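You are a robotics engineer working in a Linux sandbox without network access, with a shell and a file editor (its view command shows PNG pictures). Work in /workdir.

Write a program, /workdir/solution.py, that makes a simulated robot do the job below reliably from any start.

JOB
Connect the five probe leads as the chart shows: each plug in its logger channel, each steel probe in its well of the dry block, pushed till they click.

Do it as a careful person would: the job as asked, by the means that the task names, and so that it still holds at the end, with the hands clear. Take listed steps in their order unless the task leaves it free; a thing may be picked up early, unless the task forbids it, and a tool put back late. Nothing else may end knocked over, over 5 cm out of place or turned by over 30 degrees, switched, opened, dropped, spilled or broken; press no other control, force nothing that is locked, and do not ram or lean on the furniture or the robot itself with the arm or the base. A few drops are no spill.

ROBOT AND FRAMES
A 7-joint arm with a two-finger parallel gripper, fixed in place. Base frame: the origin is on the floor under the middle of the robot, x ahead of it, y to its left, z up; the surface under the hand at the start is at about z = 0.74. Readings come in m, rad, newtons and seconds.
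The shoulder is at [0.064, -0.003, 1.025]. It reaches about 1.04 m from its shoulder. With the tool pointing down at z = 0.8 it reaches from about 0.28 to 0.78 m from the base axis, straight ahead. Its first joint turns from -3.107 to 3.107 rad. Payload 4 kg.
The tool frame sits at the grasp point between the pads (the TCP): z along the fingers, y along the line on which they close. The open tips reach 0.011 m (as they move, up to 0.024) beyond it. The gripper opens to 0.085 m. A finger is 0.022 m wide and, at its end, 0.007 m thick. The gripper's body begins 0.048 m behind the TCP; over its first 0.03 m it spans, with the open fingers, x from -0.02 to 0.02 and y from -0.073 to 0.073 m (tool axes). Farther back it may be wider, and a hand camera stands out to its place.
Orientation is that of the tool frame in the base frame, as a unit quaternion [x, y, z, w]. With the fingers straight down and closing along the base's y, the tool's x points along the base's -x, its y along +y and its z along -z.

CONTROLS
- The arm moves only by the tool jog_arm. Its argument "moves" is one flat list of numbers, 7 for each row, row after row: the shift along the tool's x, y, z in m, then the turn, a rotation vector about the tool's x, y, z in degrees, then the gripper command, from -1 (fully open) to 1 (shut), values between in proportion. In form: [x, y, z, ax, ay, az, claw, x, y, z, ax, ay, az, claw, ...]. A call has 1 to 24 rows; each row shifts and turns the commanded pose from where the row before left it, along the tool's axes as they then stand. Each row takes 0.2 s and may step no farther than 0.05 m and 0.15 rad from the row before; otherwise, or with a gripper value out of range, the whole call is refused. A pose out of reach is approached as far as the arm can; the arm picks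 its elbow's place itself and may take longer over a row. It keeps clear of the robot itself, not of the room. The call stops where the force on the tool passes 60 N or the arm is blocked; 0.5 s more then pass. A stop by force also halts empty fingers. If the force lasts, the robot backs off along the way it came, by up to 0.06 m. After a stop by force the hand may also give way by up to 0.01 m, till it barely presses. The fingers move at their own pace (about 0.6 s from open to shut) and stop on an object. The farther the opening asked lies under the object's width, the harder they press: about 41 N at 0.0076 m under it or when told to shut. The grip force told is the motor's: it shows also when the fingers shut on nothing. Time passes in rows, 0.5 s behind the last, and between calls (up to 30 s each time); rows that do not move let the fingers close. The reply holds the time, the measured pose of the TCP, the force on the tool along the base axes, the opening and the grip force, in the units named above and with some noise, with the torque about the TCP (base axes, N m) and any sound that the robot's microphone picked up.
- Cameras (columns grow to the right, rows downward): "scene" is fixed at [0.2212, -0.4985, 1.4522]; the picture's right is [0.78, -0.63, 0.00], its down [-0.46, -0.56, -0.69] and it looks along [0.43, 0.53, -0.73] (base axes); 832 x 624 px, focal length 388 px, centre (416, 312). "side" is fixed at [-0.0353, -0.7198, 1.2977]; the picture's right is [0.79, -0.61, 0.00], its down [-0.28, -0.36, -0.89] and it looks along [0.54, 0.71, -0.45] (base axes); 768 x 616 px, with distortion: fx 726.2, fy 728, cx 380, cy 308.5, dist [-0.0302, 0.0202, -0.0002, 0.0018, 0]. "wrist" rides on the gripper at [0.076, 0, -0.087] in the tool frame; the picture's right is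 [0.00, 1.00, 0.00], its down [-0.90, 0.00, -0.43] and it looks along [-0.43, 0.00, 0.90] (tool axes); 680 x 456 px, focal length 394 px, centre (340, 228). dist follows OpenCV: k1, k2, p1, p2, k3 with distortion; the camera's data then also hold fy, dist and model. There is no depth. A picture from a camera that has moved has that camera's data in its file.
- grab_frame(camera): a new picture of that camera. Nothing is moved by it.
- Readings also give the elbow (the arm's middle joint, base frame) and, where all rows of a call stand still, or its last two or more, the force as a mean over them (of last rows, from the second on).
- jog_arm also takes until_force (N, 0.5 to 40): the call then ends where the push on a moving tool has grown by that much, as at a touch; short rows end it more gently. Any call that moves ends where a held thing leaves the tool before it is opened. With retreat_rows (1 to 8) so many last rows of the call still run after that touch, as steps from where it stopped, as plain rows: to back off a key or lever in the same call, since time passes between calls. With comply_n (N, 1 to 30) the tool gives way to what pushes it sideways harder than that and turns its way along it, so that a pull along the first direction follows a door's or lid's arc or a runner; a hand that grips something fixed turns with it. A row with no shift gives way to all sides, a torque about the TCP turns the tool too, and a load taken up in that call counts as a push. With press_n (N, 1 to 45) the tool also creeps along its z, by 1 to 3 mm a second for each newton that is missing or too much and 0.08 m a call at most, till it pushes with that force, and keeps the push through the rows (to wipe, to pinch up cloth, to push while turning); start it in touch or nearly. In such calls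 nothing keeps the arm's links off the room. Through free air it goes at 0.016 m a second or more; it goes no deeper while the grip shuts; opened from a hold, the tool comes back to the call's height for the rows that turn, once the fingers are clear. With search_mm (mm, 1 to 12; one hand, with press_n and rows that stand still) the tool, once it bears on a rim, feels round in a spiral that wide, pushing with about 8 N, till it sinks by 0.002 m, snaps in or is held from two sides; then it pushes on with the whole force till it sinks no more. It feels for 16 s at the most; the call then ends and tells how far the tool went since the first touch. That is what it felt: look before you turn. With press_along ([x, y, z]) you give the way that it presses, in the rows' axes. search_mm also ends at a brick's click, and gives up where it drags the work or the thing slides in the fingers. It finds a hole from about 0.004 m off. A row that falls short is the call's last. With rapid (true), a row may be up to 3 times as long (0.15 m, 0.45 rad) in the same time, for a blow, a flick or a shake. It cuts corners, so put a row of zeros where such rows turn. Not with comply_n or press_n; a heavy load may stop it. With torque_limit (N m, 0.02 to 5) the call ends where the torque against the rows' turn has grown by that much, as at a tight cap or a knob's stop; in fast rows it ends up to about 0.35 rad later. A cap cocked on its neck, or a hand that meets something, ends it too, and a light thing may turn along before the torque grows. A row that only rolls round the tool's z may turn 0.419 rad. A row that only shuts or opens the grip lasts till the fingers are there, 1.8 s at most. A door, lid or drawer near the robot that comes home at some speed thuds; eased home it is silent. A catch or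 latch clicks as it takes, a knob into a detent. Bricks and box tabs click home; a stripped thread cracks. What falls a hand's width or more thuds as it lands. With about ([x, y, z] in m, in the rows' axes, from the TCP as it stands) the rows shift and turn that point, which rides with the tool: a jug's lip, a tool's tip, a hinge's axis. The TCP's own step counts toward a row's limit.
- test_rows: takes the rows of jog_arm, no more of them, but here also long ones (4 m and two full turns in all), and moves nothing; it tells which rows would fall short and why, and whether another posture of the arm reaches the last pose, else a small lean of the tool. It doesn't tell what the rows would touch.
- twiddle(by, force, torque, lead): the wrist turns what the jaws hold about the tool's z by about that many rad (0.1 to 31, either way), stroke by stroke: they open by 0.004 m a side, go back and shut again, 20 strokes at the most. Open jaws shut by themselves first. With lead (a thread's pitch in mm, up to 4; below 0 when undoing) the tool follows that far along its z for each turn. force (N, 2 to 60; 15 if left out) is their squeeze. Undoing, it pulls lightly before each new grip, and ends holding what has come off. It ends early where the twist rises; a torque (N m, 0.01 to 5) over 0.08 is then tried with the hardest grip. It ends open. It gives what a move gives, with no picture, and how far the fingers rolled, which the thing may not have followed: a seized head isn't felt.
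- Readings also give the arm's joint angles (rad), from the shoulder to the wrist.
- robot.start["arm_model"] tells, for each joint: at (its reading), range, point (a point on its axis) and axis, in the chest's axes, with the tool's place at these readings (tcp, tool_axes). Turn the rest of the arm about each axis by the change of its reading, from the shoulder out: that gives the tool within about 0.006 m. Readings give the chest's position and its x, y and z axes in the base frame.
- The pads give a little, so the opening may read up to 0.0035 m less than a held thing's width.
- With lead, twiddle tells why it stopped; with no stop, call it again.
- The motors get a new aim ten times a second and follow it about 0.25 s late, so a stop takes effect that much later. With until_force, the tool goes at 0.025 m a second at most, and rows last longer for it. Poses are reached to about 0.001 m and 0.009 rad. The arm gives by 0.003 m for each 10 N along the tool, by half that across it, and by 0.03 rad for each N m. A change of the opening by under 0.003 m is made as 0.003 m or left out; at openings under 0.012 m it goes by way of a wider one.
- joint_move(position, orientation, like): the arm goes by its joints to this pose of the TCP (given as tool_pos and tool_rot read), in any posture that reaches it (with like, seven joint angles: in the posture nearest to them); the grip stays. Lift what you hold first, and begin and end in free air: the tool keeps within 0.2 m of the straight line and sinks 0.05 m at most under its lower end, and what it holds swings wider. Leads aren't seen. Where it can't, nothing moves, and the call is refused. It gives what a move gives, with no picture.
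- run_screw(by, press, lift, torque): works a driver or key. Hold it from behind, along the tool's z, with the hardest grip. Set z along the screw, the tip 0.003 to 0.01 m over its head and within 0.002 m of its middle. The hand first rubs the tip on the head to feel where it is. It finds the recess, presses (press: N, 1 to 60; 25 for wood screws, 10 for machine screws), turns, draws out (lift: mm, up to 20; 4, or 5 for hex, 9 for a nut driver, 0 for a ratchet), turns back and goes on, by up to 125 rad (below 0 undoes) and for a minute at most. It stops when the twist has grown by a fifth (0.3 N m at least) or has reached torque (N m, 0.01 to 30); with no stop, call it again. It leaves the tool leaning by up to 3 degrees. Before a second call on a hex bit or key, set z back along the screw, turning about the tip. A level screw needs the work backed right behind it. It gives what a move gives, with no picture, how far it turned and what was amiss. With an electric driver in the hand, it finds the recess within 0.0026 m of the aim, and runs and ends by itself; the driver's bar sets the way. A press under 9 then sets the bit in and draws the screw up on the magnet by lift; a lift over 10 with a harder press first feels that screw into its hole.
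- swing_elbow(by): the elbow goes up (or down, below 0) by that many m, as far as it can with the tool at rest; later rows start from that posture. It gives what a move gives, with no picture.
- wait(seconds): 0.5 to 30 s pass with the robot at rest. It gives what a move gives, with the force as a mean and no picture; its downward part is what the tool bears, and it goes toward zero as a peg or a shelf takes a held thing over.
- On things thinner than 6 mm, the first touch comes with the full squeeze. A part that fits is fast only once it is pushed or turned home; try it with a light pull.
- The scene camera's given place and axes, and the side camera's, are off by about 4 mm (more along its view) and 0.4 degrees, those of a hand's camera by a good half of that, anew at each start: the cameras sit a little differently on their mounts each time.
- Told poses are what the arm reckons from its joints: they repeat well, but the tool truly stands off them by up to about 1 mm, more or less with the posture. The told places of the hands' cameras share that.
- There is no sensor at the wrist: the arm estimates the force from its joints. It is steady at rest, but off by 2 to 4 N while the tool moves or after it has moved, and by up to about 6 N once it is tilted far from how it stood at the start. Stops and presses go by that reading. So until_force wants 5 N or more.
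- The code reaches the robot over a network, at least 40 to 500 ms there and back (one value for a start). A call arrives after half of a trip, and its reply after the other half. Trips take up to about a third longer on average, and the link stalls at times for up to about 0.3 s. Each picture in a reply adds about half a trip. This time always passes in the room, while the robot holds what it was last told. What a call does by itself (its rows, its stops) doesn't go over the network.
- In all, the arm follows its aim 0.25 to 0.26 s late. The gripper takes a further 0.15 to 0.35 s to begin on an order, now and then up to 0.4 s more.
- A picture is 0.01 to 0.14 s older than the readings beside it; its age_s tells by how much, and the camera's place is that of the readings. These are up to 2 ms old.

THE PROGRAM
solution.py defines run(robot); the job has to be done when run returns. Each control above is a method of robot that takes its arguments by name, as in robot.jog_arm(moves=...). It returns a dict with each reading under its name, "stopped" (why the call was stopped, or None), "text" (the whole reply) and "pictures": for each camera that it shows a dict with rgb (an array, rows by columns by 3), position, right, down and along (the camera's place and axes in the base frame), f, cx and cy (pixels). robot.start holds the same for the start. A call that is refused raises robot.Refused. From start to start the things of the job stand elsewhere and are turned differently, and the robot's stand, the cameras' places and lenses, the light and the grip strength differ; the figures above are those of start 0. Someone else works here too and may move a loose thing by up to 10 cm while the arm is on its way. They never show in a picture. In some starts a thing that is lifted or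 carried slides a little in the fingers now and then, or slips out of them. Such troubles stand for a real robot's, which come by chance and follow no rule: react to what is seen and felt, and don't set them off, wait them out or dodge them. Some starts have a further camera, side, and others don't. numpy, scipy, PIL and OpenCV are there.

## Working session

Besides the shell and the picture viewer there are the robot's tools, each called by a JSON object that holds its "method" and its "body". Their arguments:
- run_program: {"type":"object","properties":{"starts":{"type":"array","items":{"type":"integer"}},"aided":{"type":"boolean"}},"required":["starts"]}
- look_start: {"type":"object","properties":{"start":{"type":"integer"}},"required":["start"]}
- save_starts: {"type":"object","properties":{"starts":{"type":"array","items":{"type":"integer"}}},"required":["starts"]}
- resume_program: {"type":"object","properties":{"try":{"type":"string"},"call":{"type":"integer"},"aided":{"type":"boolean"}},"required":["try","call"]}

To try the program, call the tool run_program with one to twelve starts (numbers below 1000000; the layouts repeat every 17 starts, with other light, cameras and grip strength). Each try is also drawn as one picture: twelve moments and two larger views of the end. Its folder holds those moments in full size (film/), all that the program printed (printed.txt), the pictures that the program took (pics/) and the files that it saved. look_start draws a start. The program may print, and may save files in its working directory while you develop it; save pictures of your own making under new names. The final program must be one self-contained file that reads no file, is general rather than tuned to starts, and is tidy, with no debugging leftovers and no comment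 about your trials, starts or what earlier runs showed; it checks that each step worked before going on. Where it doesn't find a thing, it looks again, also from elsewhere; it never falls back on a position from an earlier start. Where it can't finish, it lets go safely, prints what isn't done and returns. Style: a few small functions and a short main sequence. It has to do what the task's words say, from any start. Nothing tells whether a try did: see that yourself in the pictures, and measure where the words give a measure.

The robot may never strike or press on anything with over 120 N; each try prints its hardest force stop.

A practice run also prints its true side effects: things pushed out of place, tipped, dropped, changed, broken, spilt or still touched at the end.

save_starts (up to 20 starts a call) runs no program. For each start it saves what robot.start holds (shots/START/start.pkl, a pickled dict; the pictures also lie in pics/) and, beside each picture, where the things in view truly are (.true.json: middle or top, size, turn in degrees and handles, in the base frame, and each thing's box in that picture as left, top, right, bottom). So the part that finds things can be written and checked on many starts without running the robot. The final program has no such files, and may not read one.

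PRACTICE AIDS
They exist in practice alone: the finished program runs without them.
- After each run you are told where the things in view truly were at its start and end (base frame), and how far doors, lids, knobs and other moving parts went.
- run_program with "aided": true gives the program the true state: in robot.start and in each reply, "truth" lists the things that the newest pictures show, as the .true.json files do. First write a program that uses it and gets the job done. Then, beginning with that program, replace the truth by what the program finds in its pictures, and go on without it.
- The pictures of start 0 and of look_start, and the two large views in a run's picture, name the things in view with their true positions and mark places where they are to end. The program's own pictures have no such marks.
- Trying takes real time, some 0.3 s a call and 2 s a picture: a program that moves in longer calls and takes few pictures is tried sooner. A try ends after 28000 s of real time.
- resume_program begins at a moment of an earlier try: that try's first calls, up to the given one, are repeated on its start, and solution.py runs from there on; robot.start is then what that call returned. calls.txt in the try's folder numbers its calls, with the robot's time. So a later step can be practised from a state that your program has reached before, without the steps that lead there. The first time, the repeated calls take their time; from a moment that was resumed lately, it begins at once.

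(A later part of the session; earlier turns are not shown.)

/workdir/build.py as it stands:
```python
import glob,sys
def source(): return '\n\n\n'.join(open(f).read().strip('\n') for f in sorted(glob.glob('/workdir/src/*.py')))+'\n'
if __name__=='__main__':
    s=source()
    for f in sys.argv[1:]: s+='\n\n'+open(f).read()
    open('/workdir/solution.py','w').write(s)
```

```bash
cd /workdir && cat src/i_carry.py src/j_seat.py src/k_main.py; cat dbg.py
```

```text
# ---------------------------------------------------------------- carrying

def free_spots(arm, bench, colour):
    """Places on the table in front of the boxes, and for each how bad it is for an end of that lead to lie there."""
    def taken_up(view):
        return np.maximum(view.clutter(colour), 0.3 * (1 - view.table_likeness()) * (1 - view.mask(colour)))

    points = grid(bench.at(0, -0.05), left_of(bench.facing), heading(bench.facing), 0.56, 0.2, 0.002)
    others = blur(np.nan_to_num(top_view(bench, bench.views, taken_up, points), nan=0.1), 14)[::5, ::5]
    points = points[::5, ::5]
    radius = flat_distance(points, arm.shoulder)
    behind = np.max([(points - box.middle) @ heading(box.yaw) for box in bench.boxes.values()], axis=0)
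    too_far = [0.08 - bench.inside_edge(points), (0.14 - bench.inside_edge(points)) / 3, (behind + 0.01) / 4,
               0.1 - bench.clearance(points + 0.05 * UP), (radius - 0.58) / 2, (0.37 - radius) / 3, bench.aside(points) - 0.44]
    return points.reshape(-1, 3), (25 * others + 40 * np.maximum(too_far, 0).sum(axis=0)).ravel()


def landing_spot(arm, bench, hold, free_end):
    """Where to lay the free end: clear of other things, and well within the cable's length of the socket."""
    points, cost = free_spots(arm, bench, hold.colour)
    span = flat_distance(points, bench.socket(hold.colour, hold.kind))
    return points[np.argmin(cost + 60 * np.maximum(span - 0.34, 0) + 10 * np.maximum(0.26 - span, 0)
                            + flat_distance(points, free_end))]


def aiming_pose(arm, bench, hold):
    """Above and in front of the socket, from where the camera sees it beside the held end's cable."""
    box, index = bench.boxes[hold.kind], bench.wiring[hold.colour, hold.kind]
    socket = box.socket(index + (0.5 if index < 2 else -0.5))
    tip = socket + (PIN_LENGTH[hold.kind] - 0.04) * heading(box.yaw) + 0.115 * UP
    return arm.wound(hold.pose_for(tip, box.yaw, GRIP_TILT))


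def carry_hanging(arm, bench, hold, free_end, spot):
    """Lifts the whole lead off the table, and lays its free end down at the spot on the way to the socket."""
    def over(point):
        yaw = np.clip(goal.yaw, arm.azimuth(point) - 2 * np.pi + 0.6, arm.azimuth(point) - 0.6)
        place = point + HANG_OFFSET * heading(yaw)
        return Pose(arm.polar(max(flat_distance(place, arm.shoulder), 0.41), arm.azimuth(place), HANG_HEIGHT), yaw, hold.tilt)

    goal = aiming_pose(arm, bench, hold)
    arm.fly(arm.pose.at_height(TABLE + 0.2), over(free_end), step=0.03)
    check_held(arm)
    arm.fly(over(spot), step=0.015, swing=True)
    check_held(arm)
    arm.fly(over(spot).shifted(-0.15 * UP), step=0.015)
    check_held(arm)
    arm.fly(goal, step=0.025)


def carry_tethered(arm, anchor, goal):
    """Goes to the goal in a high bow round the near side of the lead's other end, so that the cable stays off the boxes."""
    def raised(pose):
        rise = np.sqrt(max(0.32 ** 2 - flat_distance(pose.place, anchor) ** 2, 0))
        return pose.at_height(max(anchor[2] + min(rise, 0.23), goal.place[2]))

    def bowed(pose):
        azimuth, radius = arm.azimuth(pose.place), flat_distance(anchor, arm.shoulder)
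        bow = np.sqrt(max(0.21 ** 2 - (radius * (azimuth - arm.azimuth(anchor))) ** 2, 0))
        if bow and flat_distance(pose.place, arm.shoulder) > max(radius - bow, 0.26):
            pose = replace(pose, place=arm.polar(max(radius - bow, 0.26), azimuth, pose.place[2]))
        return raised(pose)

    arm.fly(raised(arm.pose), *map(bowed, arm.between(arm.pose, goal, 0.025)), goal, step=0.03)


def set_down(arm, bench, grasp, other_end):
    """Lays the held end at a free place, pointing away from the lead's other end; returns that place."""
    points, cost = free_spots(arm, bench, grasp.end.colour)
    span = flat_distance(points, other_end)
    spot = points[np.argmin(cost + flat_distance(points, arm.pose.place) + 60 * np.maximum(span - 0.34, 0)
                            + 20 * np.maximum(0.15 - span, 0))]
    yaw = yaw_of(spot - other_end) + grasp.pose.yaw - grasp.end.yaw
    goal = arm.wound(replace(grasp.pose, place=at_height(spot, grasp.pose.place[2] + 0.002), yaw=yaw))
    carry_tethered(arm, other_end, goal.shifted(0.14 * UP))
    arm.go(goal, step=0.01, until_force=8)
    arm.open_to(GRIP_OPENING)
    return spot
# ---------------------------------------------------------------- pushing an end home

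def aim(arm, bench, hold):
    """The socket's place as the camera sees it from the aiming pose."""
    box, index = bench.boxes[hold.kind], bench.wiring[hold.colour, hold.kind]
    filled = [bench.wiring[key] for key in bench.seated if key[1] == hold.kind]
    start, views = arm.pose, []
    for side in (0, 0.01, -0.01):
        if side:
            arm.fly(start.shifted(side * left_of(box.yaw) - 0.015 * heading(box.yaw)))
        views.append(arm.view(bench.lens))
        seen = [sighting for sighting in sightings(views, box, 0.004) if sighting[1] not in filled]
        if labels_agree(views[-1], box) and (len(seen) > 1 or index in [number for _, number, _ in seen]):
            return box.socket(index) + np.median([view.on_level(pixel, SOCKET_Z) - box.socket(number)
                                                  for view, number, pixel in seen], axis=0)
    raise Mishap(f"the socket for the {hold.colour} {hold.kind} does not show where it was")


def home_pose(arm, bench, hold, socket):
    """The tool's pose at which the held end is home, the hand leaning as little as keeps it off both boxes."""
    box, neighbour, hand = bench.boxes[hold.kind], bench.boxes[OTHER[hold.kind]], hand_points(GRIP_OPENING)
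    tip, yaw = socket + PIN_LENGTH[hold.kind] * heading(box.yaw), nearest_turn(box.yaw, arm.pose.yaw)
    for tilt in hold.tilt + np.arange(0, 0.061, 0.01):
        poses = [hold.pose_for(tip, yaw, tilt, roll) for roll in np.linspace(-0.5, 0.5, 21)]
        home = max(poses, key=lambda pose: min(neighbour.distance(pose.from_tool(hand)).min(), 0.012) - 0.005 * abs(pose.roll))
        if tilt < 0.55 and box.distance(home.from_tool(hand)).min() > 0.0005:
            return home
    raise Mishap(f"the {hold.colour} {hold.kind} has slid too far in the fingers")


def line_up(arm, bench, hold, socket):
    """From in front of the socket: the home pose for the socket and for the end as the camera now sees them."""
    yaw, view = bench.boxes[hold.kind].yaw, arm.view(bench.lens)
    pixel = find_hole(view, socket, yaw, 0.0025)
    if pixel is not None:
        socket = view.place + view.ray(pixel) * ((socket - view.place) @ heading(yaw)) / (view.ray(pixel) @ heading(yaw))
    return home_pose(arm, bench, measure_hold(view, hold), socket)


def depth_short(arm, home):
    return (home.place - arm.pose.place) @ heading(home.yaw)


def enter(arm, home, length):
    """Brings the pin gently into the socket; False if something stops it before its tip is in."""
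    way, inside = heading(home.yaw), min(length / 2, 0.011)
    if not arm.go(home.shifted(-(length + 0.006) * way), step=0.005, until_force=9):
        return False
    arm.settle(home.shifted(-(length + 0.005) * way))
    return arm.go(home.shifted((inside - length) * way), step=0.002, until_force=6) or length - depth_short(arm, home) > inside - 0.003


def shove(arm, home, length, at_rest=0):
    """A step along the socket that also gives way to any force across it and keeps the tool straight, lest the pin bind."""
    way, axes, force = heading(home.yaw), arm.pose.axes, arm.force - at_rest
    shift = length * way + 0.0003 * (force - (force @ way) * way)
    arm.jog([[*shift @ axes, *0.6 * Rotation.from_matrix(axes.T @ home.axes).as_rotvec(degrees=True)], np.zeros(6)])


def push_home(arm, home):
    """Pushes on till the catch is heard, then lets the push off. False if it stays silent."""
    way, snaps, at_rest = heading(home.yaw), arm.snaps, arm.force
    for _ in range(25):
        if arm.snaps > snaps or depth_short(arm, home) < -0.007 or -arm.force @ way > 50:
            break
        shove(arm, home, 0.004, at_rest)
    for _ in range(2):
        shove(arm, home, (arm.force - at_rest) @ way / 2500, at_rest)
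    return arm.snaps > snaps


def draw_out(arm, home, length):
    """Draws the pin back out of the socket, unless that takes a pull that would move the box."""
    way = heading(home.yaw)
    for _ in range(30):
        if depth_short(arm, home) > length + 0.003:
            return True
        if arm.force @ way > 19:
            break
        shove(arm, home, -0.003)
    shove(arm, home, arm.force @ way / 2500)
    return False


def let_go(arm):
    """Opens the fingers on a seated end and draws them off it."""
    arm.open_to(GRIP_OPENING)
    back = arm.pose.shifted(-0.003 * heading(arm.pose.yaw))
    clear = back.shifted(-0.025 * back.axes[:, 2] - 0.002 * heading(back.yaw))
    arm.fly(back, clear, clear.shifted(0.08 * UP - 0.004 * heading(back.yaw)), step=0.025)


def seat(arm, bench, hold):
    """From the aiming pose: pushes the held end into its socket and lets go. One that sticks part way is left there."""
    check_held(arm)
    socket, length = aim(arm, bench, hold), PIN_LENGTH[hold.kind]
    home = home_pose(arm, bench, hold, socket)
    ready = home.shifted(-(length + 0.014) * heading(home.yaw))
    arm.fly(ready.at_height(arm.pose.place[2]), ready.shifted(0.075 * UP))
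    if not arm.go(ready, step=0.01, until_force=9):
        raise Mishap("something is in the way in front of the socket")
    for left, up in ((0, 0), (1.4, -0.8), (-1.4, -0.8), (0, 1.7), (0, -3), (2.8, 0.5), (-2.8, 0.5), (0, 3.7)):
        check_held(arm)
        home = line_up(arm, bench, hold, socket).shifted((left * left_of(home.yaw) + up * UP) / 1000)
        entered = enter(arm, home, length)
        clicked = entered and push_home(arm, home)
        if clicked or not draw_out(arm, home, length):
            bench.seated[hold.colour, hold.kind] = clicked
            return let_go(arm)
        arm.go(ready, step=0.004)
        if entered:
            break
    bench.suspects.add((hold.colour, hold.kind))
    raise Mishap(f"the {hold.colour} {hold.kind} did not click into its socket")


def seating_gap(bench, view, colour, kind):
    """How far the barrel stands off its socket; None if no barrel shows there."""
    yaw, mask = bench.boxes[kind].yaw, blur(barrel_mask(view, colour), 1.2)

    def middle(gap):
        return bench.socket(colour, kind) - (gap + BARREL_LENGTH / 2) * heading(yaw)

    def fit(gap):
        rear = End(colour, middle(gap) + 0.003 * UP, yaw).patch(0.001, 0.007, ahead=-BARREL_LENGTH / 2)
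        light = np.log(view.warp(view.rgb, rear).max(axis=2) + 10)
        return outline_contrast(view, mask, middle(gap), yaw) + 0.4 * (light[9:].mean() - light[:6].mean())

    gap = max(np.arange(-0.003, PIN_LENGTH[kind], 0.0005), key=fit)
    return gap if outline_contrast(view, mask, middle(gap), yaw) > 0.35 else None


def press_again(arm, bench, colour, kind, gap):
    """Takes an end that stands off its socket by the gap and pushes it home."""
    bench.presses[colour, kind] += 1
    grip = Pose(np.zeros(3), 0, GRIP_TILT)
    hold = Hold(colour, kind, np.array([0, 0, 0.02]) + GRIP_BEHIND * heading(0) @ grip.axes, GRIP_TILT)
    home = arm.wound(home_pose(arm, bench, hold, bench.socket(colour, kind)))
    grip = home.shifted(-gap * heading(home.yaw))
    arm.open_to(GRIP_OPENING)
    arm.travel(grip.shifted(-0.1 * grip.axes[:, 2]))
    if arm.go(grip, step=0.01, until_force=7):
        arm.open_to(0)
        bench.seated[colour, kind] |= push_home(arm, home)
    let_go(arm)


def cable_in_front(bench, view, colour, kind):
    """How many square millimetres of the connected leads' cables show close in front of that socket."""
    yaw = bench.boxes[kind].yaw
    points = grid(bench.socket(colour, kind) - 0.027 * heading(yaw), left_of(yaw), heading(yaw), 0.014, 0.018, 0.001)
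    return sum((view.warp(view.mask(other), points) > 0.6).sum() for other in COLOURS if not bench.loose(other))


def comb(arm, bench, colour, kind):
    """With shut fingers, draws away any cable that hangs in front of that socket, where it would be pinched."""
    bench.suspects.discard((colour, kind))
    bench.combings[colour, kind] += 1
    box, hand = bench.boxes[kind], hand_points(0)
    poses = [Pose(at_height(bench.socket(colour, kind) - 0.02 * heading(box.yaw), TABLE + 0.04), box.yaw, 0.2, roll)
             for roll in np.linspace(-0.4, 0.4, 9)]
    pose = arm.wound(max(poses, key=lambda p: min(bench.boxes[OTHER[kind]].distance(p.from_tool(hand)).min(), 0.012) - 0.005 * abs(p.roll)))
    arm.open_to(0)
    arm.travel(pose.shifted(0.12 * UP))
    arm.go(pose, step=0.01, until_force=8)
    arm.go(arm.pose.shifted(-0.07 * heading(box.yaw)), step=0.01, until_force=7)
    arm.fly(arm.pose.shifted(0.12 * UP))
    arm.open_to(GRIP_OPENING)


def inspect(arm, bench, kind):
    """Looks at a box's sockets. An end that stands off is pushed again, and one that has come out is struck off."""
    view = check_box(arm, bench, kind)
    for colour in COLOURS:
        if kind in bench.loose(colour):
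            if (colour, kind) in bench.suspects or cable_in_front(bench, view, colour, kind) > 25 * 3 ** bench.combings[colour, kind]:
                comb(arm, bench, colour, kind)
            continue
        gap = seating_gap(bench, view, colour, kind)
        if gap is None and find_hole(view, bench.socket(colour, kind), bench.boxes[kind].yaw, 0.002) is not None:
            del bench.seated[colour, kind]
        elif ((gap or 0) > 0.004 or not bench.seated[colour, kind]) and bench.presses[colour, kind] < 2:
            press_again(arm, bench, colour, kind, max(gap or 0, 0))
# ---------------------------------------------------------------- the job

def options(arm, bench, views, colour):
    """(cost, grasp, place of the lead's other end) for each loose end of the lead that the views show."""
    seated = [bench.socket(colour, kind) for kind in OTHER if (colour, kind) in bench.seated]
    ends, found = loose_ends(bench, colour, views)[:3], []
    for rank, end in enumerate(ends):
        grasp = plan_grasp(arm, bench, views, end)
        other_end = (seated + [other.middle for other in ends if other is not end] + [end.middle])[0]
        doubt = 8 * (rank >= 2 - len(seated)) + 8 * ramp(end.quality, 600, 200) + 3 * (len(seated + ends) < 2)
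        if grasp:
            found.append((doubt + grasp.cost, grasp, other_end))
    return found


def lateness(bench, end):
    """A lead that is begun comes first, then one that lies before the sockets, then those that no other lies on."""
    if len(bench.loose(end.colour)) == 1:
        return -10
    aside = bench.aside(end.middle)
    return 6 * aside + 7 * ramp(aside, 0.21, 0.28) + min(covering(bench, bench.views, end.colour) / 10, 5)


def choose(arm, bench, laid, failures):
    """The grasp to make next and the place of that lead's other end. A lead that was just laid down comes first."""
    if laid:
        found = options(arm, bench, [look_at(arm, bench, laid[1], TABLE + 0.27)], laid[0])
        if found and min(cost for cost, _, _ in found) < 7:
            return min(found, key=lambda option: option[0])[1:]
    begun = {colour for colour in COLOURS if len(bench.loose(colour)) == 1}
    for wider in (False, True):
        survey(arm, bench, wider)
        found = [option for colour in COLOURS if bench.loose(colour) for option in options(arm, bench, bench.views, colour)]
        if found and begun <= {grasp.end.colour for cost, grasp, _ in found if cost < 8}:
            break
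    if not found:
        raise Mishap("no further end could be found and taken")
    return min(found, key=lambda option: option[0] + lateness(bench, option[1].end) + 3 * failures[option[1].end.colour])[1:]


def connect(arm, bench, grasp, other_end):
    """Takes an end and seats it, or lays it where it can be taken better. Returns where a loose end was laid, if one was."""
    grasp = take(arm, bench, grasp)
    try:
        hold = lift(arm, bench, grasp)
        if not grasp.direct:
            return hold.colour, set_down(arm, bench, grasp, other_end)
        first = len(bench.loose(hold.colour)) == 2
        if first:
            free_end, other_end = other_end, landing_spot(arm, bench, hold, other_end)
            carry_hanging(arm, bench, hold, free_end, other_end)
        else:
            carry_tethered(arm, other_end, aiming_pose(arm, bench, hold))
        seat(arm, bench, hold)
    except Mishap:
        if arm.holding:
            set_down(arm, bench, grasp, other_end)
        raise
    for kind in [hold.kind] if first else [hold.kind, OTHER[hold.kind]]:
        inspect(arm, bench, kind)
    return (hold.colour, other_end) if first else None


def connect_all(arm, bench):
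    """Seats one end after the other. After a mishap it lets go, looks at both boxes and starts afresh."""
    failures, laid, upset = Counter(), None, False
    for _ in range(45):
        colour = None
        try:
            if upset:
                arm.release()
                for kind in OTHER:
                    inspect(arm, bench, kind)
            if len(bench.seated) == len(bench.wiring):
                return
            grasp, other_end = choose(arm, bench, laid, failures)
            colour = grasp.end.colour
            laid, upset = connect(arm, bench, grasp, other_end), False
        except Mishap as mishap:
            failures[colour] += 1
            if failures[None] > 3 or failures.total() > 14:
                raise
            print(f"Trying again: {mishap}.")
            laid, upset = None, True


def run(robot):
    arm, bench = Arm(robot), Bench()
    try:
        arm.take_stance()
        find_boxes(arm, bench)
        study_chart(arm, bench)
        connect_all(arm, bench)
    except (Mishap, robot.Refused) as mishap:
        print(f"Stopped: {mishap}.")
    arm.release()
    arm.go(arm.pose.at_height(max(arm.pose.place[2], CLEAR_HEIGHT)))
    left = [f"{colour} {kind}" for colour in COLOURS for kind in OTHER if not bench.seated.get((colour, kind))]
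    print(f"Not connected: {', '.join(left)}." if left else "All five leads are connected.")
np.set_printoptions(precision=4,suppress=True,linewidth=220)
import pickle,time as _time,traceback,base64
STD=('time','tool_pos','tool_rot','wrist_force','moment','opening','finger_force','joint angles','elbow',"joints allow a turn about the tool's z of",'chest position','chest axes','mean force')
LOG=open('log.txt','w'); G={'calls':0,'pics':0,'depth':0,'t':0,'truth':{},'verbose':None}; VIEWS=[]
def log(*a):
    print(f"{G['calls']:4d} {G['t']:6.1f} "+' '*G['depth']+' '.join(str(x) for x in a),file=LOG,flush=True)
class Spy:
    def __init__(s,r): s.r=r; s.start=r.start; s.Refused=r.Refused
    def __getattr__(s,n):
        f=getattr(s.r,n)
        def g(**k):
            r=f(**k); G['calls']+=1; G['t']=r.get('time',G['t'])
            for t in r.get('truth') or []: G['truth'][t['name']]=t
            if n=='grab_frame': G['pics']+=1
            else:
                extra=[x[:150] for x in r['text'].split('\n') if x.split(':')[0] not in STD]
                if G['verbose'] is not None:
                    S=G['verbose']; A=np.array([heading(S.yaw),left_of(S.yaw),UP])
                    log('.',(A@(np.array(r['tool_pos'])-S.place)*1000).round(1),'F',(A@r['wrist_force']).round(1),'M',(A@r['moment']).round(2),'op',r['opening'],{a:b for a,b in k.items() if a not in('moves','press_along')},extra)
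                elif extra: log('.',n,r['tool_pos'],r['wrist_force'],extra)
                q=r['joint angles']
                if abs(q[2])>0.8 and abs(q[2]-G.get('q3',0))>0.3: log('. SWIVEL',q,r['tool_pos'])
                G['q3']=q[2]
            return r
        return g
def short(x):
    if isinstance(x,Pose): return f"P({x.place} y{x.yaw:.2f} t{x.tilt:.2f} r{x.roll:.2f})"
    if isinstance(x,End): return f"E({x.colour} {x.middle[:2]} y{x.yaw:.2f} q{x.quality:.0f})"
    if isinstance(x,Grasp): return f"G({short(x.end)} {short(x.pose)} direct={x.direct} c{x.cost:.2f})"
    if isinstance(x,Hold): return f"H({x.colour} {x.kind} {x.front} t{x.tilt:.3f})"
    if isinstance(x,Box): return f"B({x.takes} {x.middle[:2]} {np.degrees(x.yaw):.2f})"
    if isinstance(x,(Arm,Bench,View)): return ''
    if isinstance(x,(list,tuple)): return '['+' '.join(short(y) for y in x)+']'
    if isinstance(x,np.ndarray) and x.size>12: return 'arr'
    if isinstance(x,float): return f'{x:.4f}'
    return str(x)
def wrap(name,before=None,after=None,quiet=False):
    if name not in globals(): return
    f=globals()[name]
    def g(*a,**k):
        if not quiet: log(name,short(a)[:260])
        G['depth']+=1
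        try:
            if before: before(*a,**k)
            r=f(*a,**k)
            if after: after(r,*a,**k)
        except Mishap as m:
            log('!!',name,m); raise
        finally:
            G['depth']-=1
            if name in('enter','push_home','draw_out'): G['verbose']=None
        if name!='options' and not(name=='cable_in_front' and r<10) and r is not None and short(r).strip('[] '): log(name,'->',short(r)[:400])
        return r
    globals()[name]=g
_view=Arm.view
def view(self,lens):
    v=_view(self,lens); v.n=G['pics']; log('view',G['pics'],short(self.pose),'q3,7',self.reading['joint angles'][2],self.reading['joint angles'][6])
    VIEWS.append(dict(n=G['pics'],call=G['calls'],opening=self.opening,stack=[f.name for f in traceback.extract_stack() if f.name not in('g','view')][-4:],truth=dict(G['truth'])))
    pickle.dump(VIEWS,open('views.pkl','wb')); return v
Arm.view=view
def scene(arm,tag):
    if SCENES: arm.robot.grab_frame(camera='scene'); log('scene',G['pics'],tag)
def dump(arm,bench):
    st=dict(lens=bench.lens.__dict__,boxes={k:b.__dict__ for k,b in bench.boxes.items()},chart=bench.chart and bench.chart.__dict__,wiring=bench.wiring,edge=bench.edge,seated=bench.seated,misses=bench.misses,shoulder=arm.shoulder,claw=arm.claw,views=[v.n for v in bench.views])
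    pickle.dump(st,open(f"state_{G['calls']:04d}.pkl",'wb'))
def true_hold(P,colour):
    c=[(np.linalg.norm(np.array(t['centre'])-P.from_tool(np.array([-0.01,0,0.02]))),k,t) for k,t in G['truth'].items() if k in(colour+' plug',colour+' probe')]
    if not c or min(c,key=lambda x:x[0])[0]>0.04: return None
    _,k,t=min(c,key=lambda x:x[0]); pitch=np.radians(t.get('tilt',90)-90)
    front=np.array(t['centre'])+heading(P.yaw,pitch)*(0.015 if 'plug' in k else 0)
    dy=np.radians(t['yaw']-90)-P.yaw
    return Hold(*k.split(),(front-P.place)@P.axes,P.tilt-pitch),np.degrees((dy+np.pi/2)%np.pi-np.pi/2)
def cmp_hold(P,hold):
    t=true_hold(P,hold.colour)
    if t:
        T,dy=t; L=PIN_LENGTH[hold.kind]
        log('TRUE',T.kind,'WRONG KIND' if T.kind!=hold.kind else '','tip true-est',(Pose(np.zeros(3),0,hold.tilt).axes@(T.point(L,0)-hold.point(L,0))*1000).round(1),'pitch true %.1f est %.1f dyaw %.1f'%(np.degrees(P.tilt-T.tilt),np.degrees(P.tilt-hold.tilt),dy))
def set_verbose(arm,home,*a): G['verbose']=home
def after_pick(r,arm,bench,*a):
    G['bench']=bench
    if a[0].direct: cmp_hold(arm.pose,r)
def after_measure(r,view,hold): cmp_hold(Pose.of(view.tool_place,view.tool_axes,0),r)
def true_box(kind):
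    for k,t in G['truth'].items():
        if k==('logger' if kind=='plug' else 'dry block'): return t
def after_line(home,arm,bench,hold,socket):
    box=bench.boxes[hold.kind]; A=np.array([heading(box.yaw),left_of(box.yaw),UP])
    log('aim-model',(A@(socket-bench.socket(hold.colour,hold.kind))*1000).round(1),'hole-aim',G.get('hole') if G.get('hole') is None else (A@(G['hole']-socket)*1000).round(1))
_find_hole=find_hole
def find_hole(view,place,yaw,reach):
    px=_find_hole(view,place,yaw,reach); w=heading(yaw)
    G['hole']=None if px is None else view.place+view.ray(px)*((place-view.place)@w)/(view.ray(px)@w)
    return px
def after_check(r,arm,bench,takes):
    b=bench.boxes[takes]; o=G.setdefault('box0',{}).get(takes)
    if o and (flat_distance(b.middle,o.middle)>0.002 or abs(b.yaw-o.yaw)>0.01): log('box moved',takes,((b.middle-o.middle)*1000).round(1)[:2],np.degrees(b.yaw-o.yaw).round(2))
    G['box0'][takes]=b
def after_boxes(r,arm,bench):
    G['box0']=dict(bench.boxes); log(short(list(bench.boxes.values())),bench.lens)
def after_choose(r,arm,bench,*a):
    dump(arm,bench)
SCENES=True
for n in('find_box','study_chart','survey','look_closely','carry_hanging','carry_tethered','set_down','aim'): wrap(n)
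for n in('read_chart','find_front_edge','loose_ends','landing_spot'): wrap(n,quiet=True)
wrap('options',quiet=True,after=lambda r,a,b,v,c:log('OPT',c,[(round(float(x[0]),1),int(x[1].direct),int(x[1].end.quality)) for x in r]) )
wrap('find_boxes',after=after_boxes)
wrap('check_box',after=after_check)
wrap('seating_gap',quiet=True,after=lambda r,b,v,c,k:G.setdefault('gaps',{}).update({c[0]+k[1]:r and round(float(r)*1000,1)}))
wrap('choose',after=after_choose)
wrap('take'); wrap('lift',after=after_pick); wrap('long_pin_edges',quiet=True); wrap('press_again'); wrap('labels_agree',quiet=True)
wrap('measure_hold',quiet=True,after=after_measure); wrap('line_up',quiet=True,after=after_line)
wrap('seat',before=lambda arm,*a:scene(arm,'seat'))
wrap('enter',before=set_verbose); wrap('push_home',before=set_verbose)
wrap('draw_out',before=set_verbose); wrap('comb')
wrap('cable_in_front',quiet=True)
wrap('connect')
_run=run
def run(robot):
    t0=_time.time()
    try: _run(Spy(robot))
    except Exception: log(traceback.format_exc()); print(traceback.format_exc()[-600:])
    print(*[f'{k}:{v}' for k,v in G.get('gaps',{}).items() if v is None or abs(v)>1.5],end=' '); print('calls',G['calls'],'pics',G['pics'],'t',G['t'],'real',round(_time.time()-t0),'cpu',round(_time.process_time()))
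```

```bash
cd /workdir && python3 build.py dbg.py && python3 -c "import solution" && rm -f log.txt && cp solution.py sol024.py && cat sumr.sh && cat lg.sh
```

```text
# sumr.sh RUNS : notable events
for D in "$@"; do echo "== $D"; grep -E "!! connect|!! choose|comb \[|press_again \[|draw_out ->|set_down ->|thud|WRONG|box moved|enter -> False|push_home -> False|Traceback|stopped in row.*(passed|blocked)|survey \[ *True" $D/log.txt | sed -E 's/ +/ /g; s/the commanded pose.*//' | cut -c1-${W:-130}; done
# lg.sh run from to : compact log
awk -v a=${2:-0} -v b=${3:-99999} '$1>=a && $1<=b' $1/log.txt | grep -v -E "loose_ends|survey \[|choose \[|connect \[|take \[|lift \[|measure_hold|labels_agree -> True|look_closely \[|seat \[|aim \[|check_box \[|seating_gap|push_home \[" | sed -E 's/ +/ /g; s/stopped in row ([0-9]+): the force on the tool changed.*/UNTIL row \1/' | cut -c1-${W:-170}
```

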